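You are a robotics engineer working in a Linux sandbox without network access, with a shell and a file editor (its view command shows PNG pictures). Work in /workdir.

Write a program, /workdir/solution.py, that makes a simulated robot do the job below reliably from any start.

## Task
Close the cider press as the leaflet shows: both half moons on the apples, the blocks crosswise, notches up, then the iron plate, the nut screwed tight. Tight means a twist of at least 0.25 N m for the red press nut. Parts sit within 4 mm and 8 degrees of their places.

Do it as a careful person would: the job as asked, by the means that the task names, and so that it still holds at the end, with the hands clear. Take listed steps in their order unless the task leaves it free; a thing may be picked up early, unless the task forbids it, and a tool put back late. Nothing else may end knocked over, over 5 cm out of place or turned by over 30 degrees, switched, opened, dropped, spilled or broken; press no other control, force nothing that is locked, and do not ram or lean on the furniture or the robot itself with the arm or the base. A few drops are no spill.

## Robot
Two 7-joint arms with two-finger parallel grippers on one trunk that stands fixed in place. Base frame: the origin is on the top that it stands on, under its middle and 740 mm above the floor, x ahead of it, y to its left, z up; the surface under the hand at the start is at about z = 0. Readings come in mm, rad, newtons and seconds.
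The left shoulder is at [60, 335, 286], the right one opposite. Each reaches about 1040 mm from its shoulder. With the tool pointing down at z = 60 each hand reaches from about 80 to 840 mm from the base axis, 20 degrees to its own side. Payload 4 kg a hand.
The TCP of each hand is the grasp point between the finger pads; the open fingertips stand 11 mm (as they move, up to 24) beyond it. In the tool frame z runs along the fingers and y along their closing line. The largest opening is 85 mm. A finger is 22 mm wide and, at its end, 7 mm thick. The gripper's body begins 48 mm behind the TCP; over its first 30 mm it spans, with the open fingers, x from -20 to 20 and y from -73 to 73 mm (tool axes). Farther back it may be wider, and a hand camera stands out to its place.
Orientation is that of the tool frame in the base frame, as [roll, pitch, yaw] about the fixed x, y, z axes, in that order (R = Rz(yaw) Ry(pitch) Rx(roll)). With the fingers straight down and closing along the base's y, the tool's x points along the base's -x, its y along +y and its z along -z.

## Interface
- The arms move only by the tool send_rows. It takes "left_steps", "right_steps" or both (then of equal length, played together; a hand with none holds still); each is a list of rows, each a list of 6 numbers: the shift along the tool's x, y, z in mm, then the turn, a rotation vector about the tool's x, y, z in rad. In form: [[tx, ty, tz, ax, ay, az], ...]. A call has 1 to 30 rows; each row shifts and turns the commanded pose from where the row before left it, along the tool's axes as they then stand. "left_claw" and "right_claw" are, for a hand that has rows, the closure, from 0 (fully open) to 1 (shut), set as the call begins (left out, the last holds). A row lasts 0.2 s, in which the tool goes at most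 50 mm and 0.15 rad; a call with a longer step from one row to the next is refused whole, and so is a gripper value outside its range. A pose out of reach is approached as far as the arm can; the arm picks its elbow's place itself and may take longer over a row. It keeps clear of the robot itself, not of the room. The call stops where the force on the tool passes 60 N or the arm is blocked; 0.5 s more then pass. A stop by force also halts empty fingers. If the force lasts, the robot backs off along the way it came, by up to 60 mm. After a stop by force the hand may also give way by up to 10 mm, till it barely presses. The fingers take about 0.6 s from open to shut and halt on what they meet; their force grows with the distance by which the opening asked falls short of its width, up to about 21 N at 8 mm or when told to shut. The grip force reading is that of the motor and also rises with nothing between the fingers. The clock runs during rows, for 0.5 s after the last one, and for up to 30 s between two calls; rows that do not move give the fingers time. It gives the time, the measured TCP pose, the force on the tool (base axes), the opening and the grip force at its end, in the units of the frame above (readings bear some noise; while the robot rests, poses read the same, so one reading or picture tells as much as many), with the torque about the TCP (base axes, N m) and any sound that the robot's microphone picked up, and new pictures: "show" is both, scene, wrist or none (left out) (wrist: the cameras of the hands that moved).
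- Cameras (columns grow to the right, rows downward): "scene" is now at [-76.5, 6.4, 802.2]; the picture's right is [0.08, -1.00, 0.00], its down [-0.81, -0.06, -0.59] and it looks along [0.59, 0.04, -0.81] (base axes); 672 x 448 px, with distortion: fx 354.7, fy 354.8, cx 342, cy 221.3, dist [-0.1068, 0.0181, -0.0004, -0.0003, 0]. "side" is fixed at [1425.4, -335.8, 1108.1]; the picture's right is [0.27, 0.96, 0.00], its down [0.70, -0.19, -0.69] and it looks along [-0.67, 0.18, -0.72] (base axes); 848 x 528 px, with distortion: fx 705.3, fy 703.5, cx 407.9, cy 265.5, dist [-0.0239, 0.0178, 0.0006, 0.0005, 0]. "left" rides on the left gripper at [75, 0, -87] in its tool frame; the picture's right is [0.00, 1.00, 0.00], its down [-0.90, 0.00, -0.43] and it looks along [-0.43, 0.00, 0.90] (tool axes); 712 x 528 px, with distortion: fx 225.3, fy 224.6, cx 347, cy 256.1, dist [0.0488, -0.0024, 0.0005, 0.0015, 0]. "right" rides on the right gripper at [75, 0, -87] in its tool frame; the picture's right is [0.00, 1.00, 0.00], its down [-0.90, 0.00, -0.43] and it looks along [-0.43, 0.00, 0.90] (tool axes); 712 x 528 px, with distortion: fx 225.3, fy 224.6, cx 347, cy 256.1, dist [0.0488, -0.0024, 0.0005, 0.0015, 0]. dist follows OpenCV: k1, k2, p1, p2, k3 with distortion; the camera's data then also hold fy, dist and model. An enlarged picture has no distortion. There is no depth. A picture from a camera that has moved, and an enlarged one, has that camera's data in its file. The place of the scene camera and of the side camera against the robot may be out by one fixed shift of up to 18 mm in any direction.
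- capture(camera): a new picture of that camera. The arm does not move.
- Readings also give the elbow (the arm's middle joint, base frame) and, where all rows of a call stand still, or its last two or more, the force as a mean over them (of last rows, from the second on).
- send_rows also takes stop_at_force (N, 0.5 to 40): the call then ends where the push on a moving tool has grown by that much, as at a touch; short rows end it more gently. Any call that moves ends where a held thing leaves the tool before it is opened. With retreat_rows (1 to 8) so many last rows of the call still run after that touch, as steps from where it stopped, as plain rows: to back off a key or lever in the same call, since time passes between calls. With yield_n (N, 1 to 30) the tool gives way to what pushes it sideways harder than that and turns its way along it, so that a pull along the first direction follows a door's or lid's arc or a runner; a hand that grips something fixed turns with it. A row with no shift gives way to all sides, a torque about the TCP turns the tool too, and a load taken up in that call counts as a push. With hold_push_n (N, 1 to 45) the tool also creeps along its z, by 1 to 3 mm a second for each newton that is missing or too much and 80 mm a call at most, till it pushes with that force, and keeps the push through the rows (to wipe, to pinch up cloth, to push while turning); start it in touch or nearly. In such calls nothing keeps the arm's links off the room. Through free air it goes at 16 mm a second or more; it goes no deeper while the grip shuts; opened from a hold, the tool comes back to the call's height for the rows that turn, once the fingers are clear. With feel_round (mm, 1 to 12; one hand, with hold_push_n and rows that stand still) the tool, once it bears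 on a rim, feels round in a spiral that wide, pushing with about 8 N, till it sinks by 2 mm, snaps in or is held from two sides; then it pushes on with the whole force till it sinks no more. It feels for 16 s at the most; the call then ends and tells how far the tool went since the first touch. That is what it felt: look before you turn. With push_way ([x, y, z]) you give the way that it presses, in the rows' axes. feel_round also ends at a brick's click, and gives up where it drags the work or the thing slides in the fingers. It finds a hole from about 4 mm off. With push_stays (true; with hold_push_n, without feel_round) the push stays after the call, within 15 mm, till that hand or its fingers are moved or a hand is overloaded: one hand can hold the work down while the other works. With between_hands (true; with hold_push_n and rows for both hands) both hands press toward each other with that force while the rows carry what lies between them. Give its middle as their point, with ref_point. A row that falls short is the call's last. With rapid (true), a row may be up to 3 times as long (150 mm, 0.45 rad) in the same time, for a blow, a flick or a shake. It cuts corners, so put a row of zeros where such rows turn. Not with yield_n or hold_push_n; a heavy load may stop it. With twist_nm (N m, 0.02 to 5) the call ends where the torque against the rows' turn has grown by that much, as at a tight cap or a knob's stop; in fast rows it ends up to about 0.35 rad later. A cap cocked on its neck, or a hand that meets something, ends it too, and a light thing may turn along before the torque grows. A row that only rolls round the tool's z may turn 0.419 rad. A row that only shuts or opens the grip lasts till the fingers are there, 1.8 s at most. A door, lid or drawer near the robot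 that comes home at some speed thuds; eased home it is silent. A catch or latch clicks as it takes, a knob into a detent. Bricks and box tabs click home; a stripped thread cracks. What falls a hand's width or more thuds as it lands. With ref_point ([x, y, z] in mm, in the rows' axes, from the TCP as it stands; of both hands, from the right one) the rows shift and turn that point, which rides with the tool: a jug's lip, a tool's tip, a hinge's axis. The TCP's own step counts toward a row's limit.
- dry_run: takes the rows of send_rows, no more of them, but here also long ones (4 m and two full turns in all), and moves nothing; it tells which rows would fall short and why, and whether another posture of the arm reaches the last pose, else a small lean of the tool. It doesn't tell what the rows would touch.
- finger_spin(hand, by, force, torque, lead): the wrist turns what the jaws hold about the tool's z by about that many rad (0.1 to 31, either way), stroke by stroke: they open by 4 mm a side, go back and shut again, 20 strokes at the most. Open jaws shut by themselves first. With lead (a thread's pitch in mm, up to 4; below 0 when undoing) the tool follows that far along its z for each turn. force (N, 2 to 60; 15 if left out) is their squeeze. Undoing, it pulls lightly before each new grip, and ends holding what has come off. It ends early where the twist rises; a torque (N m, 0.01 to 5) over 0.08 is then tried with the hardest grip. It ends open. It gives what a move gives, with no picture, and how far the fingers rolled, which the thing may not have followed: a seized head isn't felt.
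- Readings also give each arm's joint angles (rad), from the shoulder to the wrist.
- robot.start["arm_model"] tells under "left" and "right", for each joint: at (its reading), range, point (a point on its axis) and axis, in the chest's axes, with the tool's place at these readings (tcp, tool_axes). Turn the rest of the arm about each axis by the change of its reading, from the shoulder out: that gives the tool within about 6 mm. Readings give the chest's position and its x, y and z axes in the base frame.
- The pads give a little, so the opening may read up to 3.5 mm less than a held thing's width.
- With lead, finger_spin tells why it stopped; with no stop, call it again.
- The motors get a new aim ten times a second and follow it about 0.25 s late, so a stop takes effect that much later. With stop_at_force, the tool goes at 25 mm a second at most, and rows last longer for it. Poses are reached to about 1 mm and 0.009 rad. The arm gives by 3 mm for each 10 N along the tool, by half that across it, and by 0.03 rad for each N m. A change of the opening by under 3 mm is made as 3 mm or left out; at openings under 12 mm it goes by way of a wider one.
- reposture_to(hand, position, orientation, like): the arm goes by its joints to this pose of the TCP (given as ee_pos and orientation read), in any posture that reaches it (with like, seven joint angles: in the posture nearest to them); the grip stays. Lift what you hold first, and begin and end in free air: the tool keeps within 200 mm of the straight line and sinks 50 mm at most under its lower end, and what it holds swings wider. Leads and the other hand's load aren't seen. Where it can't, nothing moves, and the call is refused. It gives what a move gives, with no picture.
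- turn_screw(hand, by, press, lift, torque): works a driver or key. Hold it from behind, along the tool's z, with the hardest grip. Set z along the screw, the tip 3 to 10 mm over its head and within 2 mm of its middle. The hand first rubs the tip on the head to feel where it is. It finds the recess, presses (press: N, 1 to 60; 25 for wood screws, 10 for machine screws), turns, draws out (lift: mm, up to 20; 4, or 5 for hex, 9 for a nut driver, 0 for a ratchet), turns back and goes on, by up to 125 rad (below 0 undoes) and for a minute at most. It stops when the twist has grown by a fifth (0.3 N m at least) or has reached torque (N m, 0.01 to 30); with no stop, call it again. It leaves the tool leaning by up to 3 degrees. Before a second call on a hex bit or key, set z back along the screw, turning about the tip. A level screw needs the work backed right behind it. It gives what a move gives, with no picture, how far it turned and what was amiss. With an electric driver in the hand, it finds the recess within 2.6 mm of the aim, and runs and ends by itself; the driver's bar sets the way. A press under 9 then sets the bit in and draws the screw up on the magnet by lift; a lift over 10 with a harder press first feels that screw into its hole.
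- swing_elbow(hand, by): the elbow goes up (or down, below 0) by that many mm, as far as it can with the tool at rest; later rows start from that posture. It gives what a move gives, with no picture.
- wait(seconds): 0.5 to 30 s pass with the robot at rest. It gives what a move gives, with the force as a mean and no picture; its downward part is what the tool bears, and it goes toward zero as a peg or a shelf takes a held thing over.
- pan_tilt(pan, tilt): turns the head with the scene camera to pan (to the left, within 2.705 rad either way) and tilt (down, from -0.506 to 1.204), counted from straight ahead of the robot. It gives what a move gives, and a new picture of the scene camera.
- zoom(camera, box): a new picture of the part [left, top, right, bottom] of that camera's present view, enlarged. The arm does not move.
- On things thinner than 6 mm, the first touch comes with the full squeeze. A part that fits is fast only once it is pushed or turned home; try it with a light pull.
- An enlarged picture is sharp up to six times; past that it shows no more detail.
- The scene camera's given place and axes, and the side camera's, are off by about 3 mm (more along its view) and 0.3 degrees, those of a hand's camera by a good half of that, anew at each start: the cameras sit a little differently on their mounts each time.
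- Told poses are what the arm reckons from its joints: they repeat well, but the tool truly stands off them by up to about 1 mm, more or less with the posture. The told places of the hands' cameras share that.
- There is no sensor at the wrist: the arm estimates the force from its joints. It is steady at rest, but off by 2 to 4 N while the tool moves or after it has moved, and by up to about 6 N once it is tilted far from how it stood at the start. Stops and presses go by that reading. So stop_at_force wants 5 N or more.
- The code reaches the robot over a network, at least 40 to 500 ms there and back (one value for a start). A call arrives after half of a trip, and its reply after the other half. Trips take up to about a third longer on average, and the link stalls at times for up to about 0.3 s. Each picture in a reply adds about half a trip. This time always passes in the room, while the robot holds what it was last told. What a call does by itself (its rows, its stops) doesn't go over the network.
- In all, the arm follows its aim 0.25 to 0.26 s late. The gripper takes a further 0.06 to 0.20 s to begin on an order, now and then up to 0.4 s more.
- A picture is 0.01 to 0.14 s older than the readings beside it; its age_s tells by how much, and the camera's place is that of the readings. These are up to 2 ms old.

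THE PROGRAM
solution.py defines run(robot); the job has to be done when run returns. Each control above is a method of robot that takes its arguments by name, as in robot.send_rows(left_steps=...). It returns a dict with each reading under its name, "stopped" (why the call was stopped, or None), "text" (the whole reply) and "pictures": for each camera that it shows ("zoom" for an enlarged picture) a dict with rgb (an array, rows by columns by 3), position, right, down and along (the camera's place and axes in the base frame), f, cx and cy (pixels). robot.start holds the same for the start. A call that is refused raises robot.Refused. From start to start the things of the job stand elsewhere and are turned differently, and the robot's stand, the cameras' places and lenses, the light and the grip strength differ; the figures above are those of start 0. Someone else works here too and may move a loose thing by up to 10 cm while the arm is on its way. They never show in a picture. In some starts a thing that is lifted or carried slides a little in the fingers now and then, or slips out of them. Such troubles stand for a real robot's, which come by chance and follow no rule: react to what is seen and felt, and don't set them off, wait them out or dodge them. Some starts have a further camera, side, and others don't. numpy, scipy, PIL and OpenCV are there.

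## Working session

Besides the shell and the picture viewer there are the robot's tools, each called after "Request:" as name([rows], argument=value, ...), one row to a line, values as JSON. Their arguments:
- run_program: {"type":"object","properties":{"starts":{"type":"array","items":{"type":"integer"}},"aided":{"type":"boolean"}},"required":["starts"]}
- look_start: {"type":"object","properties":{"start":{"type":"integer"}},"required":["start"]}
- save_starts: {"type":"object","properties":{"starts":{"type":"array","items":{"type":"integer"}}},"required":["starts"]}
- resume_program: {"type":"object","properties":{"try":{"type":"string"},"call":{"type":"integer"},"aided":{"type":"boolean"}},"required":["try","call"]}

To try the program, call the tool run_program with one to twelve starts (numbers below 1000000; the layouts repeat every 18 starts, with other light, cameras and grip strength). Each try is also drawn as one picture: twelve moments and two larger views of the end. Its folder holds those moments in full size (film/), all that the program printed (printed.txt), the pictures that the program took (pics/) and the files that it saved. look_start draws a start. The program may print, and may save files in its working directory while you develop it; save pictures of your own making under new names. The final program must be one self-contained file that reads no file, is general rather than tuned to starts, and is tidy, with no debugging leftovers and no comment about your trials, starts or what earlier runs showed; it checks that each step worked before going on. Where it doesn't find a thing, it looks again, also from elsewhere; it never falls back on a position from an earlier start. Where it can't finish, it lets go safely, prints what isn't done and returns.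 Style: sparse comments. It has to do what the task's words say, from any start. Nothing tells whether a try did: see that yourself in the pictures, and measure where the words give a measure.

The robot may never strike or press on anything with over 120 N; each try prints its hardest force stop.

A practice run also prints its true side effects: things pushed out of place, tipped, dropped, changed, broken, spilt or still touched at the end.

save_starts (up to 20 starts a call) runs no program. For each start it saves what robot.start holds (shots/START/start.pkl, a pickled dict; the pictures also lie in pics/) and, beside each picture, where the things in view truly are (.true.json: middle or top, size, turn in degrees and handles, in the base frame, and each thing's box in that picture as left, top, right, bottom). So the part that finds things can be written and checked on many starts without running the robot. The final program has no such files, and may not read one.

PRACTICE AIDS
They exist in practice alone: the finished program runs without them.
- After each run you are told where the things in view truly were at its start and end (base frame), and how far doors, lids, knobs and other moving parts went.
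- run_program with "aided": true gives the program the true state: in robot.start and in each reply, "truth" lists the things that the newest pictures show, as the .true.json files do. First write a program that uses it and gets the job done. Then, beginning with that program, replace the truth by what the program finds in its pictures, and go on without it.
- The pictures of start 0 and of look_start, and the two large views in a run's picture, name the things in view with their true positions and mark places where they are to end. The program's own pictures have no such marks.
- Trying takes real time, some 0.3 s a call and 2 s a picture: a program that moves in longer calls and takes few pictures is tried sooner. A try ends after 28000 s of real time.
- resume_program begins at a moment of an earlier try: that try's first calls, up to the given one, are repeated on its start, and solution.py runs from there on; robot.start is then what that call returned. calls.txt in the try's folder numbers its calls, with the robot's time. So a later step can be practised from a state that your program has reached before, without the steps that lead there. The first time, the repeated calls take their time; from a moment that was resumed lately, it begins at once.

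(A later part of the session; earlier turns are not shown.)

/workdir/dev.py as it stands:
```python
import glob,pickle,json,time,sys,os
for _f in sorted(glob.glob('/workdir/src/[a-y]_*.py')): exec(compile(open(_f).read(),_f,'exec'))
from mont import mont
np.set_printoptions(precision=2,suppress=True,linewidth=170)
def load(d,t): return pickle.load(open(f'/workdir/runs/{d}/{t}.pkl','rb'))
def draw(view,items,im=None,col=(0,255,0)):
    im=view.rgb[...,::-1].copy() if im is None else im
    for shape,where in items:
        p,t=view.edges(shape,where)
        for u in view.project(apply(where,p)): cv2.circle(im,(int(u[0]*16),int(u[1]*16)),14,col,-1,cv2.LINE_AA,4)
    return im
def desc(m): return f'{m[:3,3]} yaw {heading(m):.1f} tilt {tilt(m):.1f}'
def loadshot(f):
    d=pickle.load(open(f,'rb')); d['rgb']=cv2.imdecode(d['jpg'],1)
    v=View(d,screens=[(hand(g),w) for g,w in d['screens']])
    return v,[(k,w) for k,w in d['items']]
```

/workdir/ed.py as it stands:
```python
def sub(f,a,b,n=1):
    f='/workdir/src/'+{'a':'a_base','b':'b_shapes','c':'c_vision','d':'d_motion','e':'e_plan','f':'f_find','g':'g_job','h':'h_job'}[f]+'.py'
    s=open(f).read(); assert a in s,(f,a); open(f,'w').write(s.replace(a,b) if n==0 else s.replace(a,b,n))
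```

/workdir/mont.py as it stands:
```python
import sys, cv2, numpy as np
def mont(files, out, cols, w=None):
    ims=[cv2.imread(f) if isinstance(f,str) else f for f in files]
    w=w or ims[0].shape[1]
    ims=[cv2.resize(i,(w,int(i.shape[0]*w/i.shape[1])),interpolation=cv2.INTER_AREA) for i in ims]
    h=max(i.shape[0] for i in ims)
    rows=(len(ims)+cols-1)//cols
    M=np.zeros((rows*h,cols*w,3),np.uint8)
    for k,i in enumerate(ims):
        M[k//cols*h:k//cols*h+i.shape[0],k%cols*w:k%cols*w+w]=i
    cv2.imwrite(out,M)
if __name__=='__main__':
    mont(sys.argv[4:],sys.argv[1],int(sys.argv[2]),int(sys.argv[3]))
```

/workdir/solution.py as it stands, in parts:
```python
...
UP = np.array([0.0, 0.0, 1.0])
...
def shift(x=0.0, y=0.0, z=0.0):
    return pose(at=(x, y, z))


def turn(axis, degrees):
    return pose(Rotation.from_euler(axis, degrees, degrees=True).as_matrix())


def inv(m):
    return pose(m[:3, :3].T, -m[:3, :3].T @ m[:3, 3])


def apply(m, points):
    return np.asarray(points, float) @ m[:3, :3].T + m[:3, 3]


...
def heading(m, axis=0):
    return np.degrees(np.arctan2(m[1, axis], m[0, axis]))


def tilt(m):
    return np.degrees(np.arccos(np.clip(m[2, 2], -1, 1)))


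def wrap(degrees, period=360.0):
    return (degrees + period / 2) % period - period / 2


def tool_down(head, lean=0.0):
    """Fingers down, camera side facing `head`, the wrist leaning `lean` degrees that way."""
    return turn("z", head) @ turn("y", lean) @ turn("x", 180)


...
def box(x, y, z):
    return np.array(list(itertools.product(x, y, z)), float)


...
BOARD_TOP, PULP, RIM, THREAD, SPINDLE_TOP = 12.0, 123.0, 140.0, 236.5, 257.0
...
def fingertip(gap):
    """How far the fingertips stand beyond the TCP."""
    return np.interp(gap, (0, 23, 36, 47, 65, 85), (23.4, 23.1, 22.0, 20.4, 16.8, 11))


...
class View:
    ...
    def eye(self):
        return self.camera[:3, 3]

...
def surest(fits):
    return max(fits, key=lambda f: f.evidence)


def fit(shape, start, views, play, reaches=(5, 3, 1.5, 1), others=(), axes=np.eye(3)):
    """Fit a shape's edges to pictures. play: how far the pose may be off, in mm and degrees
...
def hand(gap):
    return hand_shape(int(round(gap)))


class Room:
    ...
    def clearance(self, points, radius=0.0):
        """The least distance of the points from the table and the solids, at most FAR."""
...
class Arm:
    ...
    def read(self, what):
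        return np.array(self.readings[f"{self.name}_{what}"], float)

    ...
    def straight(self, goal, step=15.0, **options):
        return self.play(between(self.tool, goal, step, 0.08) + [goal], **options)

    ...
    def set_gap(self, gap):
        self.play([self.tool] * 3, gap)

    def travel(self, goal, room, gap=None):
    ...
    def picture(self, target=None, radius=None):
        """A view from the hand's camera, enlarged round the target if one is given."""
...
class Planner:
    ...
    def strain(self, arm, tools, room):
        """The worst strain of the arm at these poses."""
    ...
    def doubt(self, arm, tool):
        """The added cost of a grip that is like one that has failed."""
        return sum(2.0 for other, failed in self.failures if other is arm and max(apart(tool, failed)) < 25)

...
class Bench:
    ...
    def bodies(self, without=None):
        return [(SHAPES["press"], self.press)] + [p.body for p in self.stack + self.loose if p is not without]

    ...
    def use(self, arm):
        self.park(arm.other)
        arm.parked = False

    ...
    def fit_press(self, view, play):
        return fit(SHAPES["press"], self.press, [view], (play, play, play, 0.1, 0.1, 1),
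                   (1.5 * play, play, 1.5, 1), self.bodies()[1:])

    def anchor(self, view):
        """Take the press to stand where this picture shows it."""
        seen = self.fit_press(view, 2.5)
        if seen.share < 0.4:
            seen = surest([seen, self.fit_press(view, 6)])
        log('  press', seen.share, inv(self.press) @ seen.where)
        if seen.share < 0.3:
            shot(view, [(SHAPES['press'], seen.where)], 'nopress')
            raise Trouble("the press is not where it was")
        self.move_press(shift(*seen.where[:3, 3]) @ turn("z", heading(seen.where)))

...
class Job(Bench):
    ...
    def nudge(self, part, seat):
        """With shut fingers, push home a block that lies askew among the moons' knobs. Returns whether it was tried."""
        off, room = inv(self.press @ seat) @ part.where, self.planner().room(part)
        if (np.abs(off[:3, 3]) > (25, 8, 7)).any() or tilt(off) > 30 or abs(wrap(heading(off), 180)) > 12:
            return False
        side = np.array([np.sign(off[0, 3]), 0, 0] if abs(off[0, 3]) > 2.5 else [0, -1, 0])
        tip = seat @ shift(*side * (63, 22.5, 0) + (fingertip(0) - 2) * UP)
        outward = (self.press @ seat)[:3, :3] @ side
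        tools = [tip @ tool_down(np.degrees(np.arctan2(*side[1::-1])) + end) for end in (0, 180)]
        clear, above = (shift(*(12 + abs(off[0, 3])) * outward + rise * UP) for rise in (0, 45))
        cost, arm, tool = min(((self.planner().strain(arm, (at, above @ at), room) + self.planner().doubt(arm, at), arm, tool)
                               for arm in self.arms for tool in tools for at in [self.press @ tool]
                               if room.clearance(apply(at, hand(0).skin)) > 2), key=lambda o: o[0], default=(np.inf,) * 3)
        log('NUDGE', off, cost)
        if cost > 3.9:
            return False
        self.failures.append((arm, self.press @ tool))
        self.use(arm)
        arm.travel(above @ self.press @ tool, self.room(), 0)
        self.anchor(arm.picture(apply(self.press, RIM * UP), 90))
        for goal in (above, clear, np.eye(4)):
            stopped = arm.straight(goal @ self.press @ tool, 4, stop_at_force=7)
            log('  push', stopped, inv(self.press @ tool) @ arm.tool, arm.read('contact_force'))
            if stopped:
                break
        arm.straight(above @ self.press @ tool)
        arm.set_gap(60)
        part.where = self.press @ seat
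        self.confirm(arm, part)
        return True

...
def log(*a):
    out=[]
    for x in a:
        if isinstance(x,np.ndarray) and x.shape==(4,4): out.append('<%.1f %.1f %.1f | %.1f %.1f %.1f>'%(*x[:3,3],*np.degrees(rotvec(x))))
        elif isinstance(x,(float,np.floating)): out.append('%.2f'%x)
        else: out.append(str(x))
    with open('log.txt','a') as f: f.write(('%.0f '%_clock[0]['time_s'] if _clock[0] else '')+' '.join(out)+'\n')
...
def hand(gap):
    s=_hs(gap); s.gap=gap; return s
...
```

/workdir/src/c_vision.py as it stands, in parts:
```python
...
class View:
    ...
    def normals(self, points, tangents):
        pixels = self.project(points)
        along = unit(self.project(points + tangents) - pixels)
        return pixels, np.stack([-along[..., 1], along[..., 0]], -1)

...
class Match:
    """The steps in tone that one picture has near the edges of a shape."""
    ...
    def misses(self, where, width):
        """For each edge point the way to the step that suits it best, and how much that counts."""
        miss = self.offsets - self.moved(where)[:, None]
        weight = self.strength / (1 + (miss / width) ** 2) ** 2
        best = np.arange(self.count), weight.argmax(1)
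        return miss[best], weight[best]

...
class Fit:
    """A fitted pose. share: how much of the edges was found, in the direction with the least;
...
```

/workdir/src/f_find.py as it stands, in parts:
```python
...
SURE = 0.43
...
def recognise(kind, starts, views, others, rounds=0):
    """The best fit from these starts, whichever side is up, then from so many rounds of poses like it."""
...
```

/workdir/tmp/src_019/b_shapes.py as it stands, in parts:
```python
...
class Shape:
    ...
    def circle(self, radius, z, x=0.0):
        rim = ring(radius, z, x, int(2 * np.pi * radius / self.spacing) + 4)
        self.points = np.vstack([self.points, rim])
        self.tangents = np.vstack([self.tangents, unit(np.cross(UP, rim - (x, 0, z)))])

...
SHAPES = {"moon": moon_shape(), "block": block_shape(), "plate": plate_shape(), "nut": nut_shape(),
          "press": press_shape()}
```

View /workdir/tmp/a.png

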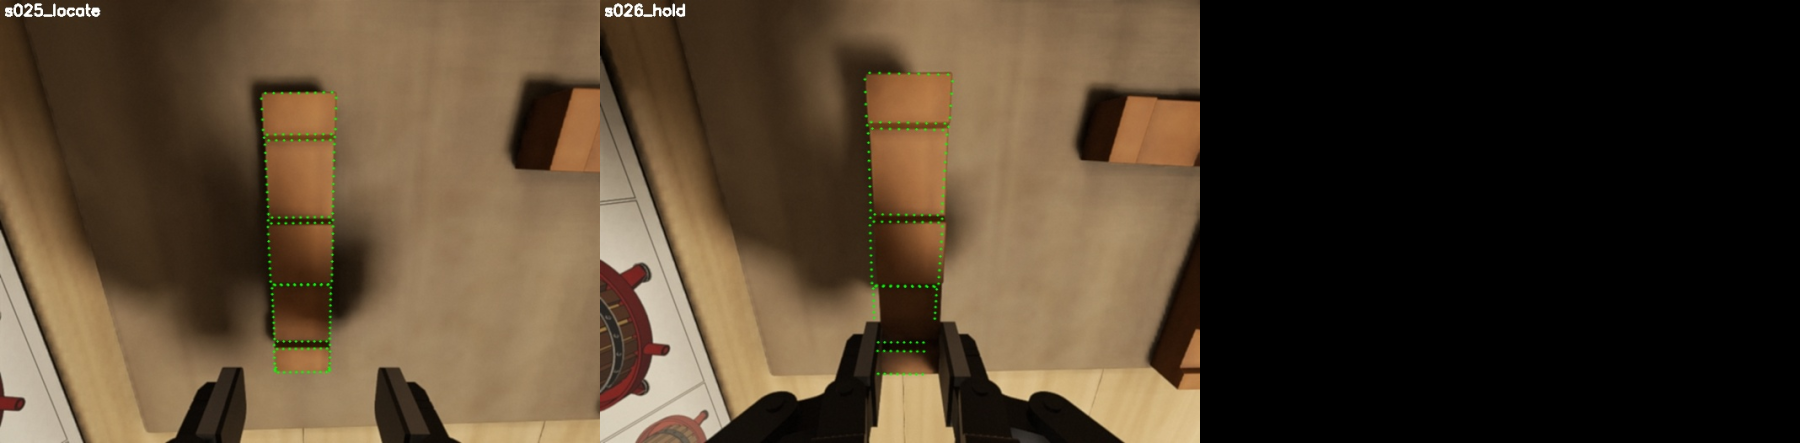

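```bash
cd /workdir && cat > tmp/d8.py <<'EOF'
from dev import *
v,items=loadshot('runs/024_start14/s026_hold.pkl'); k,w=items[0]; s=SHAPES[k]
m=Match(v,s,w,1); print(Fit(w,[m]).share, m.scale, v.size)
miss,wt=m.misses(w,max(0.8,1.5/m.scale))
im=v.rgb[...,::-1].copy()
for u,x in zip(m.pixels,wt): cv2.circle(im,(int(u[0]),int(u[1])),2,(0,int(255*min(1,x*1.5)),int(255*(1-min(1,x*1.5)))),-1)
p=m.pixels; lo=np.maximum(p.min(0)-30,0).astype(int); hi=(p.max(0)+30).astype(int)
cv2.imwrite('tmp/a.png',cv2.resize(np.hstack([v.rgb[...,::-1][lo[1]:hi[1],lo[0]:hi[0]],im[lo[1]:hi[1],lo[0]:hi[0]]]),None,fx=2,fy=2))
for x in np.unique(m.local[:,0].round(1)):
    sel=(np.abs(m.local[:,0]-x)<0.06)&(np.abs(m.normals[:,1])>0.8)
    if sel.sum()>3: print(x,sel.sum(),wt[sel].mean().round(2),np.median(miss[sel]).round(2))
EOF
./py tmp/d8.py; grep -h ' hold ' runs/0{19,20}_*/log.txt | awk '{print int($3*20)/20}' | sort -n | uniq -c
```

```text
0.21164143431884264 3.46249561241783 [712 526]
-52.0 8 0.74 -0.05
-40.3 8 0.73 0.08
-38.8 8 0.39 0.18
-13.2 9 0.33 0.43
-11.7 9 0.31 0.08
11.7 9 0.6 -0.16
13.2 9 0.58 -0.31
38.8 9 0.66 0.06
40.3 9 0.68 0.0
52.0 9 0.55 0.0
      1 0.35
      6 0.45
     28 0.5
    117 0.55
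    235 0.6
    104 0.65
     15 0.7
```

View /workdir/tmp/a.png

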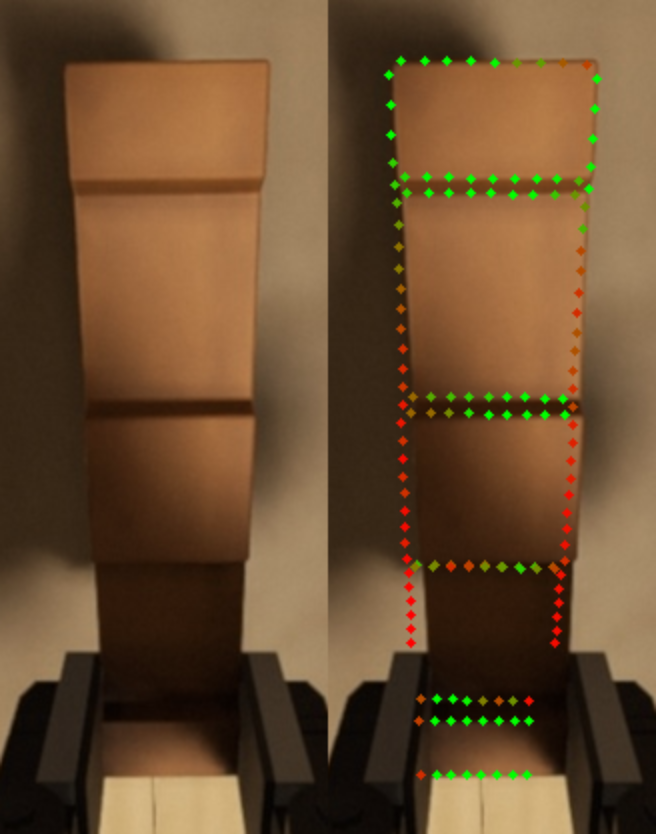

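```bash
cd /workdir && sed -n 1,22p runs/024_start14/log.txt | cut -c1-200; for r in runs/0{19,20}_*; do echo $r $(awk '/ calib /{n++; if($3>0.4)g++} / offset /{printf "%s %d/%d  ",$3,g,n; n=0;g=0}' $r/log.txt) $(grep ' offset ' $r/log.txt | sed -e 's/.*\[ *[-0-9.]* *[-0-9.]* /[/' | tr -s ' \n' ' '); done
```

```text
305 START 
312     travel left 27 None [0.58 0.19] dq [ 0.26  0.    0.36  0.01 -0.08  0.    0.08]
316     travel right 17 None [0.65 0.45] dq [-0.55  0.05 -0.67 -0.01  0.12  0.   -0.13]
317 press [ 441. -123.    0.] 0.65 <440.0 -126.7 -4.8 | -0.0 -0.0 9.6>
319     travel right 3 None [0.43 0.37] dq [-0.59  0.06 -0.72 -0.02  0.15  0.01 -0.17]
320   calib 0.75 <-0.7 -0.7 -4.0 | -0.0 0.0 -0.0>
325     travel right 18 None [0.47 0.18] dq [-0.67  0.21 -1.09 -0.02  0.48  0.1  -0.44]
326   calib 0.14 <0.2 -1.5 -0.8 | 0.0 -0.0 0.0>
335     travel right 34 None [1.5  0.39] dq [-0.11  0.01 -0.17  0.    0.08 -0.01 -0.07]
336   calib 0.14 <0.0 -0.4 -0.1 | 0.0 0.0 -0.0>
336   offset right [ 440.96 -126.69   -0.      0.01   -4.  ] 0.40
338     travel right 4 None [0.76 0.24] dq [-0.13  0.01 -0.21 -0.01  0.08  0.01 -0.06]
343     travel right 8 None [0.75 0.29] dq [-0.11  0.01 -0.17 -0.    0.06 -0.   -0.05]
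380     travel right 14 None [1.02 0.19] dq [-0.27  0.03 -0.37 -0.01  0.09  0.01 -0.09]
385     travel left 25 None [1.77 0.31] dq [-0.02  0.   -0.03  0.    0.02 -0.01 -0.01]
387   calib 0.72 <3.4 -0.9 -1.3 | 0.0 0.0 0.2>
391     travel left 13 None [0.64 0.39] dq [ 0.08  0.    0.22 -0.   -0.15  0.01  0.07]
392   calib 0.74 <1.1 -1.1 -1.4 | 0.0 0.0 0.2>
400     travel left 33 None [0.26 0.37] dq [-0.11  0.03 -0.39 -0.01  0.3   0.01 -0.12]
402   calib 0.72 <3.2 -4.7 -1.1 | 0.0 -0.0 0.3>
402   offset left [ 441.12 -123.05    1.43   -1.51   -1.26] 0.15
405     travel left 10 None [0.78 0.31] dq [-0.32  0.03 -0.43 -0.01  0.1   0.01 -0.09]
runs/019_start0 right 3/3 left 3/3 [ 0.06 -1.03 -1.46] 0.32 [ -1.45 -0.49 0.62] 0.14
runs/019_start4 right 3/3 left 3/3 [ 1.36 -1.98 -4.94] 0.61 [ 2.48 0.45 -1.33] 0.25
runs/019_start5 left 3/3 [ -1.07 1.14 2.28] 0.23
runs/019_start6 right 3/3 left 3/3 [ 2.18 -1.02 -4.87] 0.49 [ 0.88 1.34 1.36] 0.15
runs/019_start7 right 3/3 left 3/3 [ 0.25 -2.65 -1.51] 0.36 [ -0.57 2.48 -0.06] 0.25
runs/019_start8 left 3/3 right 3/3 [ 0.56 0.98 -1.31] 0.32 [ -0.51 1.59 1.81] 0.22
runs/020_start1 right 3/3 left 3/3 [ 0.36 -0.84 -0.96] 0.24 [ 0.1 -1.68 0.77] 0.17
runs/020_start10 left 3/3 right 3/3 [ 2.56 0.4 0.73] 0.26 [ 1.33 1.55 -1.67] 0.26
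runs/020_start11 right 3/3 left 3/3 [ -1.17 3.19 1.81] 0.32 [ 1.01 -0.05 -1.53] 0.16
runs/020_start12 right 3/3 left 3/3 [ -1.37 -2.65 -0.03] 0.26 [ 1.54 -0.16 -1.87] 0.19
runs/020_start13 left 3/3 [ -0.16 -1.19 2.36] 0.24
runs/020_start14 right 1/3 left 3/3 [ 0.01 -0.01 -4.44] 0.44 [ 1.16 -1.39 -1.11] 0.29
runs/020_start15 right 3/3 left 3/3 [ 2.17 -1.58 -1.4 ] 0.22 [ -0.66 -1.39 -1.6 ] 0.16
runs/020_start16 right 3/3 left 3/3 [ -3.08 0.25 -2.34] 0.31 [ -1.52 -1.52 -0.85] 0.15
runs/020_start17 right 3/3 left 3/3 [ -1.82 0.41 -3.68] 0.37 [ -2.75 -0.22 -0.38] 0.28
runs/020_start2 left 3/3 [ 0.1 1.68 1.22] 0.17
runs/020_start3 right 3/3 left 3/3 [ -0.18 2.02 -1.13] 0.30 [ 0.93 -2.05 0.06] 0.21
runs/020_start9 left 3/3 [ 0.62 -0.84 -1.61] 0.26
```

```bash
cd /workdir && cat > /tmp/e.py <<'EOF'
from ed import sub
sub('g','''        return fit(SHAPES["press"], self.press, [view], (play, play, play, 0.1, 0.1, 1),
                   (1.5 * play, play, 1.5, 1), self.bodies()[1:])
''','''        """The press as a picture shows it: where it is thought to stand, or else round there."""
        def fit_from(way):
            return fit(SHAPES["press"], shift(*way) @ self.press, [view], (play, play, play, 0.1, 0.1, 1),
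                       (1.5 * play, play, 1.5, 1), self.bodies()[1:])

        seen = fit_from((0, 0, 0))
        if seen.share < 0.42:
            seen = surest([seen, *map(fit_from, box((-2, -1, 0, 1, 2), (-2, -1, 0, 1, 2), (0,)) * 1.2 * play)])
        return seen
''')
sub('g','''        if seen.share < 0.4:
            seen = surest([seen, self.fit_press(view, 6)])
''','')
sub('h','''        """With shut fingers, push home a block that lies askew among the moons' knobs. Returns whether it was tried."""
        off, room = inv(self.press @ seat) @ part.where, self.planner().room(part)
        if (np.abs(off[:3, 3]) > (25, 8, 7)).any() or tilt(off) > 30 or abs(wrap(heading(off), 180)) > 12:
            return False
        side = np.array([np.sign(off[0, 3]), 0, 0] if abs(off[0, 3]) > 2.5 else [0, -1, 0])
        tip = seat @ shift(*side * (63, 22.5, 0) + (fingertip(0) - 2) * UP)
        outward = (self.press @ seat)[:3, :3] @ side
        tools = [tip @ tool_down(np.degrees(np.arctan2(*side[1::-1])) + end) for end in (0, 180)]
        clear, above = (shift(*(12 + abs(off[0, 3])) * outward + rise * UP) for rise in (0, 45))
        cost, arm, tool = min(((self.planner().strain(arm, (at, above @ at), room) + self.planner().doubt(arm, at), arm, tool)
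                               for arm in self.arms for tool in tools for at in [self.press @ tool]
                               if room.clearance(apply(at, hand(0).skin)) > 2), key=lambda o: o[0], default=(np.inf,) * 3)
        log('NUDGE', off, cost)
        if cost > 3.9:
            return False
        self.failures.append((arm, self.press @ tool))
        self.use(arm)
        arm.travel(above @ self.press @ tool, self.room(), 0)
        self.anchor(arm.picture(apply(self.press, RIM * UP), 90))
        for goal in (above, clear, np.eye(4)):
            stopped = arm.straight(goal @ self.press @ tool, 4, stop_at_force=7)
            log('  push', stopped, inv(self.press @ tool) @ arm.tool, arm.read('contact_force'))
            if stopped:
                break
        arm.straight(above @ self.press @ tool)
        arm.set_gap(60)
''','''        """Push a block home that lies askew among the moons' knobs. Returns whether that could be tried."""
        off = inv(self.press @ seat) @ part.where
        if (np.abs(off[:3, 3]) > (25, 8, 7)).any() or tilt(off) > 30 or abs(wrap(heading(off), 180)) > 12:
            return False
        side, reach = (0 if off[0, 3] > 0 else 180, 63) if abs(off[0, 3]) > 2.5 else (-90, 22.5)
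        beside = reach + 12 + abs(off[0, 3])
        paths = [[seat @ turn("z", side) @ shift(x, 0, z + fingertip(0)) @ tool_down(head)
                  for x, z in ((beside, 43), (beside, -2), (reach, -2))] for head in (0, 180)]
        planner, options = self.planner(), []
        for arm, path in itertools.product(self.arms, paths):
            tools, room = [self.press @ tool for tool in path], planner.room(part)
            if min(room.clearance(apply(tool, hand(0).skin)) for tool in tools) > 2:
                options.append((planner.strain(arm, tools, room) + planner.doubt(arm, tools[-1]), arm, path))
        cost, arm, path = min(options, key=lambda o: o[0], default=(np.inf, None, None))
        log('NUDGE', off, cost)
        if cost > 3.9:
            return False
        self.failures.append((arm, self.press @ path[-1]))
        self.use(arm)
        arm.travel(self.press @ path[0], self.room(), 0)
        self.anchor(arm.picture(apply(self.press, RIM * UP), 90))
        for tool in path:
            if arm.straight(self.press @ tool, 4, stop_at_force=7):
                break
        arm.straight(self.press @ path[0])
        arm.set_gap(60)
''')
EOF
./py /tmp/e.py; cat > final.py <<'EOF'
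import glob,re,sys
parts=[]
for f in sorted(glob.glob('/workdir/src/[a-y]_*.py')):
    lines=[l for l in open(f).read().split('\n') if not re.match(r'\s*(log|shot)\(',l)]
    parts.append('\n'.join(lines).strip('\n'))
text='\n\n\n'.join(parts)+'\n'
compile(text,'solution.py','exec')
assert not re.search(r'(?<![\w.])(log|shot)\(',text)
open(sys.argv[1],'w').write(text)
for k,l in enumerate(text.split('\n'),1):
    if len(l)>120 or l!=l.rstrip(): print(k,len(l),l)
print(text.count('\n'),'lines')
EOF
./py final.py tmp/final.py; python3 -m pyflakes tmp/final.py 2>&1 | head; python3 - <<'EOF'
import re,collections
t=open('/workdir/tmp/final.py').read()
names=re.findall(r'def (\w+)',t)+re.findall(r'^\s*([A-Z_]{3,})\b',t,re.M)
print([n for n in set(names) if len(re.findall(r'\b'+n+r'\b',t))<2])
EOF
```

```text
1360 121                 trials.append(surest(fit(shape, tip, [view], (6, 6, 8, 10, 10, 6), (7, 4, 2.5), others) for tip in tips))
1645 121         seen = recognise(part.kind, [part.where] + [p.where for rating, p in afresh if rating > SURE], [view], others, 4)
1849 124         around = [p for p in self.loose if p not in parts and any(np.linalg.norm(p.middle - q.middle) < 120 for q in parts)]
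2032 lines
python3.13: No module named pyflakes
['run']
```

```bash
cd /workdir && cat > /tmp/e.py <<'EOF'
from ed import sub
sub('f','''                trials.append(surest(fit(shape, tip, [view], (6, 6, 8, 10, 10, 6), (7, 4, 2.5), others) for tip in tips))
''','''                trials.append(surest(fit(shape, tip, [view], (6, 6, 8, 10, 10, 6), (7, 4, 2.5), others)
                                     for tip in tips))
''')
sub('g','''        seen = recognise(part.kind, [part.where] + [p.where for rating, p in afresh if rating > SURE], [view], others, 4)
''','''        starts = [part.where] + [p.where for rating, p in afresh if rating > SURE]
        seen = recognise(part.kind, starts, [view], others, 4)
''')
sub('h','''        around = [p for p in self.loose if p not in parts and any(np.linalg.norm(p.middle - q.middle) < 120 for q in parts)]
''','''        around = [p for p in self.loose
                  if p not in parts and any(np.linalg.norm(p.middle - q.middle) < 120 for q in parts)]
''')
EOF
./py /tmp/e.py; ./py final.py tmp/final.py; ./mk; cp -r src tmp/src_025
```

```text
2035 lines
```

Request:
run_program(starts=[10,14,16,18,19,20,21,22,23,24,25,26])

```text
start 10: the program ran to its end; ended at 1263 s after 721 calls; force stops 0; side effects: none; picture: runs/025_start10/film.png
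truly, at the start (base frame, mm): cider press middle [434.0, 220.0, 135.0], turned 90.0 degrees; half moon plate middle [594.0, 325.0, 28.0], turned 90.0 degrees; half moon plate middle [636.0, 500.0, 28.0], turned -122.0 degrees; oak block middle [621.0, 195.0, 24.0], turned 142.0 degrees; oak block middle [586.0, -11.0, 24.0], turned -106.0 degrees; oak block middle [419.0, -54.0, 24.0], turned 0.0 degrees; oak block middle [670.0, -122.0, 12.0], turned 86.0 degrees; oak block middle [403.0, 55.0, 24.0], turned -1.0 degrees; oak block middle [531.0, -101.0, 24.0], turned -174.0 degrees; iron pressure plate middle [417.0, 393.0, 25.0], turned -87.0 degrees; red press nut middle [390.0, 533.0, 24.0], turned -6.0 degrees; leaflet middle [172.0, -21.0, 133.0], turned 90.0 degrees; press board middle [470.0, 220.0, 6.0], turned 90.0 degrees
truly, at the end (base frame, mm): cider press middle [434.0, 220.0, 135.0], turned 90.0 degrees; half moon plate middle [389.0, 220.0, 138.0], turned 90.0 degrees; half moon plate middle [461.0, 220.0, 138.0], turned -90.0 degrees; oak block middle [425.0, 194.0, 188.0], turned -180.0 degrees; oak block middle [451.0, 220.0, 168.0], turned 89.0 degrees; oak block middle [425.0, 246.0, 148.0], turned -180.0 degrees; oak block middle [425.0, 246.0, 188.0], turned 0.0 degrees; oak block middle [424.0, 195.0, 148.0], turned -179.0 degrees; oak block middle [400.0, 220.0, 168.0], turned 90.0 degrees; iron pressure plate middle [424.0, 219.0, 213.0], turned -84.0 degrees; red press nut middle [390.0, 533.0, 24.0], turned -6.0 degrees
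Looking again: the block did not come up
Looking again: no grip brings a nut to its place
Looking again: no grip brings a nut to its place
Looking again: no grip brings a nut to its place
Looking again: no grip brings a nut to its place
Looking again: no grip brings a nut to its place
Looking again: no grip brings a nut to its place
Looking again: no grip brings a nut to its place
Looking again: no grip brings a nut to its place
Looking again: no grip brings a nut to its place
Looking again: no grip brings a nut to its place
Looking again: no grip brings a nut to its place
Looking again: no grip brings a nut to its place
Looking again: no grip brings a nut to its place
Looking again: no grip brings a nut to its place
Not done: still to be put on: 1 nut; the nut is not tight.

start 14: the program ran to its end; ended at 1568 s after 822 calls; force stops 0; side effects: none; picture: runs/025_start14/film.png
truly, at the start (base frame, mm): cider press middle [448.0, -117.0, 135.0], turned 136.0 degrees; half moon plate middle [484.0, 71.0, 28.0], turned 136.0 degrees; half moon plate middle [366.0, 187.0, 28.0], turned 136.0 degrees; oak block middle [688.0, -93.0, 24.0], turned 136.0 degrees; oak block middle [594.0, -14.0, 24.0], turned -76.0 degrees; oak block middle [591.0, -313.0, 24.0], turned -47.0 degrees; oak block middle [579.0, -180.0, 24.0], turned -143.0 degrees; oak block middle [745.0, -226.0, 24.0], turned 136.0 degrees; oak block middle [664.0, -186.0, 24.0], turned 42.0 degrees; iron pressure plate middle [301.0, -13.0, 25.0], turned -157.0 degrees; red press nut middle [214.0, 186.0, 13.0], turned 113.0 degrees; press board middle [472.0, -91.0, 6.0], turned 136.0 degrees; leaflet middle [476.0, -526.0, 133.0], turned 135.0 degrees
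truly, at the end (base frame, mm): cider press middle [448.0, -117.0, 135.0], turned 136.0 degrees; half moon plate middle [416.0, -149.0, 138.0], turned 135.0 degrees; half moon plate middle [466.0, -98.0, 138.0], turned -45.0 degrees; oak block middle [460.0, -105.0, 168.0], turned 137.0 degrees; oak block middle [422.0, -106.0, 148.0], turned -135.0 degrees; oak block middle [423.0, -141.0, 168.0], turned 136.0 degrees; oak block middle [422.0, -105.0, 188.0], turned 45.0 degrees; oak block middle [460.0, -141.0, 188.0], turned -135.0 degrees; oak block middle [460.0, -141.0, 148.0], turned 46.0 degrees; iron pressure plate middle [442.0, -124.0, 213.0], turned -156.0 degrees; red press nut middle [214.0, 186.0, 13.0], turned 113.0 degrees; leaflet middle [476.0, -526.0, 133.0], turned 135.0 degrees
Looking again: the block did not come up
Looking again: the right arm did not arrive: stopped in row 5 (right hand): the held thing left the tool; the commanded pose is now the measured one
Looking again: the block did not come up
Looking again: no grip brings a nut to its place
Looking again: no grip brings a nut to its place
Looking again: no grip brings a nut to its place
Looking again: no grip brings a nut to its place
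Looking again: no grip brings a nut to its place
Looking again: no grip brings a nut to its place
Looking again: no grip brings a nut to its place
Looking again: no grip brings a nut to its place
Looking again: no grip brings a nut to its place
Looking again: no grip brings a nut to its place
Looking again: no grip brings a nut to its place
Looking again: no grip brings a nut to its place
Looking again: no grip brings a nut to its place
Looking again: no grip brings a nut to its place
Not done: still to be put on: 1 nut; the nut is not tight.

start 16: the program ran to its end; ended at 1431 s after 712 calls; force stops 0; side effects: none; picture: runs/025_start16/film.png
truly, at the start (base frame, mm): cider press middle [454.0, -45.0, 135.0], turned 133.0 degrees; half moon plate middle [500.0, 141.0, 28.0], turned 133.0 degrees; half moon plate middle [387.0, 263.0, 28.0], turned 133.0 degrees; oak block middle [818.0, -95.0, 12.0], turned 136.0 degrees; oak block middle [609.0, -268.0, 24.0], turned -70.0 degrees; oak block middle [614.0, -107.0, 24.0], turned 133.0 degrees; oak block middle [518.0, -174.0, 24.0], turned -131.0 degrees; oak block middle [772.0, -181.0, 24.0], turned -84.0 degrees; oak block middle [705.0, -206.0, 24.0], turned 133.0 degrees; iron pressure plate middle [340.0, 145.0, 25.0], turned 123.0 degrees; red press nut middle [176.0, 192.0, 18.0], turned 61.0 degrees; leaflet middle [420.0, -440.0, 133.0], turned 126.0 degrees; press board middle [480.0, -21.0, 6.0], turned 133.0 degrees
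truly, at the end (base frame, mm): cider press middle [454.0, -45.0, 135.0], turned 133.0 degrees; half moon plate middle [421.0, -75.0, 138.0], turned 133.0 degrees; half moon plate middle [474.0, -27.0, 138.0], turned -47.0 degrees; oak block middle [465.0, -70.0, 188.0], turned 43.0 degrees; oak block middle [466.0, -34.0, 168.0], turned 133.0 degrees; oak block middle [464.0, -71.0, 148.0], turned -137.0 degrees; oak block middle [429.0, -33.0, 148.0], turned -137.0 degrees; oak block middle [430.0, -32.0, 188.0], turned 42.0 degrees; oak block middle [428.0, -69.0, 168.0], turned -47.0 degrees; iron pressure plate middle [446.0, -51.0, 213.0], turned -27.0 degrees; red press nut middle [176.0, 192.0, 18.0], turned 61.0 degrees; leaflet middle [420.0, -440.0, 133.0], turned 126.0 degrees
Looking again: no grip brings a nut to its place
Looking again: no grip brings a nut to its place
Looking again: no grip brings a nut to its place
Looking again: no grip brings a nut to its place
Looking again: no grip brings a nut to its place
Looking again: no grip brings a nut to its place
Looking again: no grip brings a nut to its place
Looking again: no grip brings a nut to its place
Looking again: no grip brings a nut to its place
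Looking again: no grip brings a nut to its place
Looking again: no grip brings a nut to its place
Looking again: no grip brings a nut to its place
Looking again: no grip brings a nut to its place
Looking again: no grip brings a nut to its place
Not done: still to be put on: 1 nut; the nut is not tight.

start 18: the program ran to its end; ended at 1180 s after 570 calls; force stops 0; side effects: none; picture: runs/025_start18/film.png
truly, at the start (base frame, mm): cider press middle [436.0, -103.0, 135.0], turned 135.0 degrees; half moon plate middle [560.0, 34.0, 28.0], turned -35.0 degrees; half moon plate middle [434.0, 156.0, 28.0], turned -94.0 degrees; oak block middle [676.0, -82.0, 24.0], turned 135.0 degrees; oak block middle [637.0, -121.0, 24.0], turned 135.0 degrees; oak block middle [573.0, -205.0, 24.0], turned 3.0 degrees; oak block middle [771.0, -177.0, 24.0], turned 135.0 degrees; oak block middle [609.0, -288.0, 24.0], turned -126.0 degrees; oak block middle [728.0, -256.0, 24.0], turned 36.0 degrees; iron pressure plate middle [323.0, 49.0, 25.0], turned 29.0 degrees; red press nut middle [309.0, 284.0, 18.0], turned -165.0 degrees; press board middle [461.0, -78.0, 6.0], turned 135.0 degrees
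truly, at the end (base frame, mm): cider press middle [436.0, -103.0, 135.0], turned 135.0 degrees; half moon plate middle [404.0, -135.0, 138.0], turned 134.0 degrees; half moon plate middle [455.0, -85.0, 137.0], turned -46.0 degrees; oak block middle [412.0, -91.0, 148.0], turned -137.0 degrees; oak block middle [448.0, -128.0, 148.0], turned 44.0 degrees; oak block middle [447.0, -129.0, 188.0], turned 41.0 degrees; oak block middle [449.0, -92.0, 168.0], turned 133.0 degrees; oak block middle [412.0, -90.0, 188.0], turned 42.0 degrees; oak block middle [410.0, -127.0, 168.0], turned -47.0 degrees; iron pressure plate middle [430.0, -110.0, 213.0], turned 25.0 degrees; red press nut middle [429.0, -110.0, 238.0], turned -107.0 degrees; leaflet middle [443.0, -528.0, 133.0], turned 149.0 degrees
The press is closed and its nut is tight.

start 19: the program ran to its end; ended at 1203 s after 563 calls; force stops 0; side effects: none; picture: runs/025_start19/film.png
truly, at the start (base frame, mm): cider press middle [505.0, -103.0, 135.0], turned 135.0 degrees; half moon plate middle [544.0, 84.0, 28.0], turned 135.0 degrees; half moon plate middle [426.0, 202.0, 28.0], turned 135.0 degrees; oak block middle [746.0, -81.0, 24.0], turned 135.0 degrees; oak block middle [707.0, -120.0, 24.0], turned 135.0 degrees; oak block middle [647.0, -252.0, 24.0], turned 28.0 degrees; oak block middle [866.0, -183.0, 24.0], turned -18.0 degrees; oak block middle [787.0, -313.0, 24.0], turned -50.0 degrees; oak block middle [713.0, -332.0, 24.0], turned 121.0 degrees; iron pressure plate middle [362.0, 10.0, 25.0], turned 164.0 degrees; red press nut middle [252.0, 120.0, 24.0], turned -70.0 degrees; leaflet middle [452.0, -508.0, 133.0], turned 142.0 degrees; press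 board middle [530.0, -78.0, 6.0], turned 135.0 degrees
truly, at the end (base frame, mm): cider press middle [505.0, -102.0, 135.0], turned 135.0 degrees; half moon plate middle [473.0, -135.0, 138.0], turned 135.0 degrees; half moon plate middle [525.0, -85.0, 137.0], turned -46.0 degrees; oak block middle [518.0, -91.0, 168.0], turned 133.0 degrees; oak block middle [481.0, -91.0, 148.0], turned 43.0 degrees; oak block middle [480.0, -127.0, 168.0], turned 133.0 degrees; oak block middle [516.0, -129.0, 188.0], turned 42.0 degrees; oak block middle [481.0, -90.0, 188.0], turned 42.0 degrees; oak block middle [517.0, -129.0, 148.0], turned 43.0 degrees; iron pressure plate middle [500.0, -109.0, 213.0], turned 12.0 degrees; red press nut middle [499.0, -109.0, 238.0], turned 71.0 degrees; leaflet middle [452.0, -508.0, 133.0], turned 142.0 degrees
Looking again: the moon is not where it was
The press is closed and its nut is tight.

start 20: the program ran to its end; ended at 1085 s after 593 calls; force stops 0; side effects: none; picture: runs/025_start20/film.png
truly, at the start (base frame, mm): cider press middle [441.0, 224.0, 135.0], turned 87.0 degrees; half moon plate middle [605.0, 321.0, 28.0], turned 87.0 degrees; half moon plate middle [642.0, 475.0, 28.0], turned -35.0 degrees; oak block middle [414.0, 43.0, 24.0], turned 132.0 degrees; oak block middle [564.0, 63.0, 24.0], turned 87.0 degrees; oak block middle [636.0, 107.0, 24.0], turned -104.0 degrees; oak block middle [629.0, -88.0, 24.0], turned 113.0 degrees; oak block middle [503.0, -42.0, 24.0], turned 6.0 degrees; oak block middle [460.0, -134.0, 20.0], turned 12.0 degrees; iron pressure plate middle [431.0, 429.0, 25.0], turned 161.0 degrees; red press nut middle [527.0, 579.0, 20.0],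 turned -108.0 degrees; leaflet middle [165.0, -36.0, 133.0], turned 91.0 degrees; press board middle [476.0, 222.0, 6.0], turned 87.0 degrees
truly, at the end (base frame, mm): cider press middle [441.0, 224.0, 135.0], turned 87.0 degrees; half moon plate middle [468.0, 223.0, 138.0], turned -93.0 degrees; half moon plate middle [397.0, 227.0, 137.0], turned 87.0 degrees; oak block middle [407.0, 227.0, 168.0], turned -94.0 degrees; oak block middle [432.0, 201.0, 188.0], turned -4.0 degrees; oak block middle [431.0, 200.0, 148.0], turned -4.0 degrees; oak block middle [434.0, 251.0, 148.0], turned 176.0 degrees; oak block middle [458.0, 224.0, 168.0], turned 86.0 degrees; oak block middle [435.0, 251.0, 188.0], turned 175.0 degrees; iron pressure plate middle [432.0, 224.0, 213.0], turned 160.0 degrees; red press nut middle [432.0, 224.0, 238.0], turned 24.0 degrees
Looking again: the press is not where it was
The press is closed and its nut is tight.

start 21: the program ran to its end; ended at 1139 s after 535 calls; force stops 0; side effects: none; picture: runs/025_start21/film.png
truly, at the start (base frame, mm): cider press middle [508.0, -106.0, 135.0], turned 135.0 degrees; half moon plate middle [546.0, 81.0, 28.0], turned 135.0 degrees; half moon plate middle [429.0, 198.0, 28.0], turned 135.0 degrees; oak block middle [732.0, -49.0, 24.0], turned -52.0 degrees; oak block middle [710.0, -123.0, 24.0], turned 135.0 degrees; oak block middle [671.0, -162.0, 24.0], turned 135.0 degrees; oak block middle [636.0, -270.0, 24.0], turned -97.0 degrees; oak block middle [708.0, -336.0, 24.0], turned 20.0 degrees; oak block middle [769.0, -183.0, 24.0], turned -127.0 degrees; iron pressure plate middle [421.0, 45.0, 25.0], turned 127.0 degrees; red press nut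 middle [305.0, 168.0, 24.0], turned -12.0 degrees; leaflet middle [479.0, -465.0, 133.0], turned 142.0 degrees
truly, at the end (base frame, mm): cider press middle [508.0, -106.0, 135.0], turned 135.0 degrees; half moon plate middle [477.0, -138.0, 137.0], turned 135.0 degrees; half moon plate middle [528.0, -87.0, 137.0], turned -45.0 degrees; oak block middle [483.0, -94.0, 188.0], turned 45.0 degrees; oak block middle [484.0, -95.0, 148.0], turned 45.0 degrees; oak block middle [484.0, -131.0, 168.0], turned -45.0 degrees; oak block middle [520.0, -94.0, 168.0], turned 135.0 degrees; oak block middle [520.0, -131.0, 148.0], turned 44.0 degrees; oak block middle [520.0, -131.0, 188.0], turned -135.0 degrees; iron pressure plate middle [502.0, -113.0, 213.0], turned -23.0 degrees; red press nut middle [502.0, -113.0, 238.0], turned -97.0 degrees; leaflet middle [479.0, -465.0, 133.0], turned 142.0 degrees
The press is closed and its nut is tight.

start 22: the program ran to its end; ended at 1273 s after 608 calls; force stops 0; side effects: none; picture: runs/025_start22/film.png
truly, at the start (base frame, mm): cider press middle [505.0, -103.0, 135.0], turned 135.0 degrees; half moon plate middle [603.0, 84.0, 28.0], turned -49.0 degrees; half moon plate middle [456.0, 251.0, 25.0], turned -47.0 degrees; oak block middle [735.0, -50.0, 24.0], turned 177.0 degrees; oak block middle [648.0, -241.0, 24.0], turned 113.0 degrees; oak block middle [668.0, -159.0, 24.0], turned 135.0 degrees; oak block middle [902.0, -195.0, 21.0], turned -24.0 degrees; oak block middle [794.0, -139.0, 24.0], turned 60.0 degrees; oak block middle [710.0, -335.0, 24.0], turned -139.0 degrees; iron pressure plate middle [404.0, 65.0, 25.0], turned 135.0 degrees; red press nut middle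 [253.0, 156.0, 18.0], turned 64.0 degrees; leaflet middle [451.0, -481.0, 133.0], turned 131.0 degrees; press board middle [530.0, -78.0, 6.0], turned 135.0 degrees
truly, at the end (base frame, mm): cider press middle [505.0, -103.0, 135.0], turned 135.0 degrees; half moon plate middle [524.0, -84.0, 138.0], turned -46.0 degrees; half moon plate middle [473.0, -135.0, 137.0], turned 135.0 degrees; oak block middle [516.0, -127.0, 148.0], turned -136.0 degrees; oak block middle [480.0, -128.0, 168.0], turned 135.0 degrees; oak block middle [516.0, -91.0, 168.0], turned -45.0 degrees; oak block middle [480.0, -91.0, 188.0], turned -135.0 degrees; oak block middle [517.0, -128.0, 188.0], turned 45.0 degrees; oak block middle [480.0, -91.0, 148.0], turned 45.0 degrees; iron pressure plate middle [498.0, -110.0, 213.0], turned -14.0 degrees; red press nut middle [498.0, -110.0, 238.0], turned -84.0 degrees; leaflet middle [451.0, -481.0, 133.0], turned 131.0 degrees
Looking again: the fingers did not get the block
The press is closed and its nut is tight.

start 23: the program ran to its end; ended at 1071 s after 513 calls; force stops 0; side effects: none; picture: runs/025_start23/film.png
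truly, at the start (base frame, mm): cider press middle [434.0, 270.0, 135.0], turned 90.0 degrees; half moon plate middle [614.0, 293.0, 28.0], turned 96.0 degrees; half moon plate middle [594.0, 541.0, 28.0], turned 90.0 degrees; oak block middle [620.0, 115.0, 24.0], turned 90.0 degrees; oak block middle [434.0, 113.0, 24.0], turned 5.0 degrees; oak block middle [386.0, 38.0, 24.0], turned -155.0 degrees; oak block middle [607.0, -80.0, 23.0], turned 94.0 degrees; oak block middle [538.0, 73.0, 24.0], turned 111.0 degrees; oak block middle [437.0, -85.0, 22.0], turned 146.0 degrees; iron pressure plate middle [466.0, 545.0, 25.0], turned -102.0 degrees; red press nut middle [490.0, 664.0, 12.0], turned -139.0 degrees; leaflet middle [179.0, 24.0, 133.0], turned 91.0 degrees; press board middle [470.0, 270.0, 6.0], turned 90.0 degrees
truly, at the end (base frame, mm): cider press middle [435.0, 270.0, 135.0], turned 90.0 degrees; half moon plate middle [390.0, 270.0, 137.0], turned 90.0 degrees; half moon plate middle [461.0, 270.0, 137.0], turned -90.0 degrees; oak block middle [426.0, 244.0, 188.0], turned -180.0 degrees; oak block middle [426.0, 296.0, 148.0], turned -180.0 degrees; oak block middle [426.0, 244.0, 148.0], turned 180.0 degrees; oak block middle [426.0, 296.0, 188.0], turned 180.0 degrees; oak block middle [399.0, 270.0, 168.0], turned 90.0 degrees; oak block middle [452.0, 270.0, 168.0], turned 90.0 degrees; iron pressure plate middle [426.0, 270.0, 213.0], turned -105.0 degrees; red press nut middle [425.0, 270.0, 238.0], turned 43.0 degrees
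The press is closed and its nut is tight.

start 24: the program ran to its end; ended at 1331 s after 580 calls; force stops 0; side effects: none; picture: runs/025_start24/film.png
truly, at the start (base frame, mm): cider press middle [509.0, -108.0, 135.0], turned 134.0 degrees; half moon plate middle [552.0, 78.0, 28.0], turned 134.0 degrees; half moon plate middle [437.0, 198.0, 28.0], turned 134.0 degrees; oak block middle [750.0, -91.0, 24.0], turned 134.0 degrees; oak block middle [761.0, -281.0, 24.0], turned -66.0 degrees; oak block middle [671.0, -168.0, 24.0], turned 134.0 degrees; oak block middle [882.0, -164.0, 12.0], turned 135.0 degrees; oak block middle [803.0, -226.0, 24.0], turned 134.0 degrees; oak block middle [614.0, -239.0, 24.0], turned 98.0 degrees; iron pressure plate middle [293.0, 32.0, 25.0], turned 114.0 degrees; red press nut middle [296.0, 197.0, 13.0], turned 111.0 degrees; leaflet middle [418.0, -513.0, 133.0], turned 128.0 degrees; press board middle [535.0, -83.0, 6.0], turned 134.0 degrees
truly, at the end (base frame, mm): cider press middle [509.0, -108.0, 135.0], turned 134.0 degrees; half moon plate middle [478.0, -139.0, 137.0], turned 134.0 degrees; half moon plate middle [528.0, -90.0, 137.0], turned -46.0 degrees; oak block middle [484.0, -132.0, 168.0], turned -46.0 degrees; oak block middle [485.0, -96.0, 148.0], turned 44.0 degrees; oak block middle [522.0, -96.0, 168.0], turned 134.0 degrees; oak block middle [484.0, -96.0, 188.0], turned -136.0 degrees; oak block middle [521.0, -133.0, 188.0], turned -137.0 degrees; oak block middle [520.0, -133.0, 148.0], turned 44.0 degrees; iron pressure plate middle [503.0, -114.0, 213.0], turned 119.0 degrees; red press nut middle [502.0, -114.0, 238.0], turned -81.0 degrees; leaflet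 middle [418.0, -513.0, 133.0], turned 128.0 degrees
The press is closed and its nut is tight.

start 25: the program ran to its end; ended at 1063 s after 542 calls; force stops 0; side effects: none; picture: runs/025_start25/film.png
truly, at the start (base frame, mm): cider press middle [436.0, -31.0, 135.0], turned 133.0 degrees; half moon plate middle [482.0, 154.0, 28.0], turned 133.0 degrees; half moon plate middle [370.0, 277.0, 28.0], turned 133.0 degrees; oak block middle [670.0, -14.0, 24.0], turned -152.0 degrees; oak block middle [703.0, -126.0, 24.0], turned -64.0 degrees; oak block middle [554.0, -138.0, 24.0], turned -126.0 degrees; oak block middle [791.0, -92.0, 20.0], turned 150.0 degrees; oak block middle [664.0, -286.0, 24.0], turned -48.0 degrees; oak block middle [555.0, -236.0, 24.0], turned -169.0 degrees; iron pressure plate middle [318.0, 133.0, 25.0], turned -106.0 degrees; red press nut middle [206.0, 224.0, 24.0], turned -101.0 degrees; leaflet middle [453.0, -452.0, 133.0], turned 131.0 degrees; press board middle [462.0, -7.0, 6.0], turned 133.0 degrees
truly, at the end (base frame, mm): cider press middle [436.0, -31.0, 135.0], turned 133.0 degrees; half moon plate middle [402.0, -62.0, 138.0], turned 132.0 degrees; half moon plate middle [455.0, -14.0, 137.0], turned -48.0 degrees; oak block middle [446.0, -56.0, 148.0], turned -138.0 degrees; oak block middle [448.0, -19.0, 168.0], turned 131.0 degrees; oak block middle [412.0, -18.0, 148.0], turned 42.0 degrees; oak block middle [446.0, -56.0, 188.0], turned 41.0 degrees; oak block middle [409.0, -54.0, 168.0], turned 131.0 degrees; oak block middle [412.0, -16.0, 188.0], turned -140.0 degrees; iron pressure plate middle [429.0, -38.0, 213.0], turned 102.0 degrees; red press nut middle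 [429.0, -38.0, 238.0], turned 71.0 degrees; leaflet middle [453.0, -452.0, 133.0], turned 131.0 degrees
The press is closed and its nut is tight.

start 26: the program ran to its end; ended at 1137 s after 573 calls; force stops 0; side effects: none; picture: runs/025_start26/film.png
truly, at the start (base frame, mm): cider press middle [484.0, 170.0, 135.0], turned 90.0 degrees; half moon plate middle [644.0, 275.0, 28.0], turned 90.0 degrees; half moon plate middle [675.0, 439.0, 28.0], turned -99.0 degrees; oak block middle [656.0, -2.0, 24.0], turned -64.0 degrees; oak block middle [475.0, -6.0, 24.0], turned 56.0 degrees; oak block middle [560.0, 15.0, 24.0], turned 90.0 degrees; oak block middle [659.0, -178.0, 24.0], turned 85.0 degrees; oak block middle [615.0, -119.0, 24.0], turned 90.0 degrees; oak block middle [512.0, -136.0, 24.0], turned 36.0 degrees; iron pressure plate middle [498.0, 352.0, 25.0], turned 125.0 degrees; red press nut middle [513.0, 512.0, 24.0], turned 69.0 degrees; leaflet middle [199.0, -61.0, 133.0], turned 92.0 degrees; press board middle [520.0, 170.0, 6.0], turned 90.0 degrees
truly, at the end (base frame, mm): cider press middle [485.0, 170.0, 135.0], turned 90.0 degrees; half moon plate middle [511.0, 170.0, 137.0], turned -90.0 degrees; half moon plate middle [440.0, 171.0, 137.0], turned 90.0 degrees; oak block middle [476.0, 195.0, 148.0], turned -1.0 degrees; oak block middle [476.0, 144.0, 188.0], turned -180.0 degrees; oak block middle [503.0, 169.0, 168.0], turned 89.0 degrees; oak block middle [475.0, 195.0, 188.0], turned -180.0 degrees; oak block middle [476.0, 144.0, 148.0], turned -180.0 degrees; oak block middle [451.0, 169.0, 168.0], turned 90.0 degrees; iron pressure plate middle [477.0, 169.0, 213.0], turned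 126.0 degrees; red press nut middle [475.0, 170.0, 238.0], turned -119.0 degrees
Looking again: the left arm did not arrive: stopped in row 4 (left hand): the held thing left the tool; the commanded pose is now the measured one
The press is closed and its nut is tight.
```

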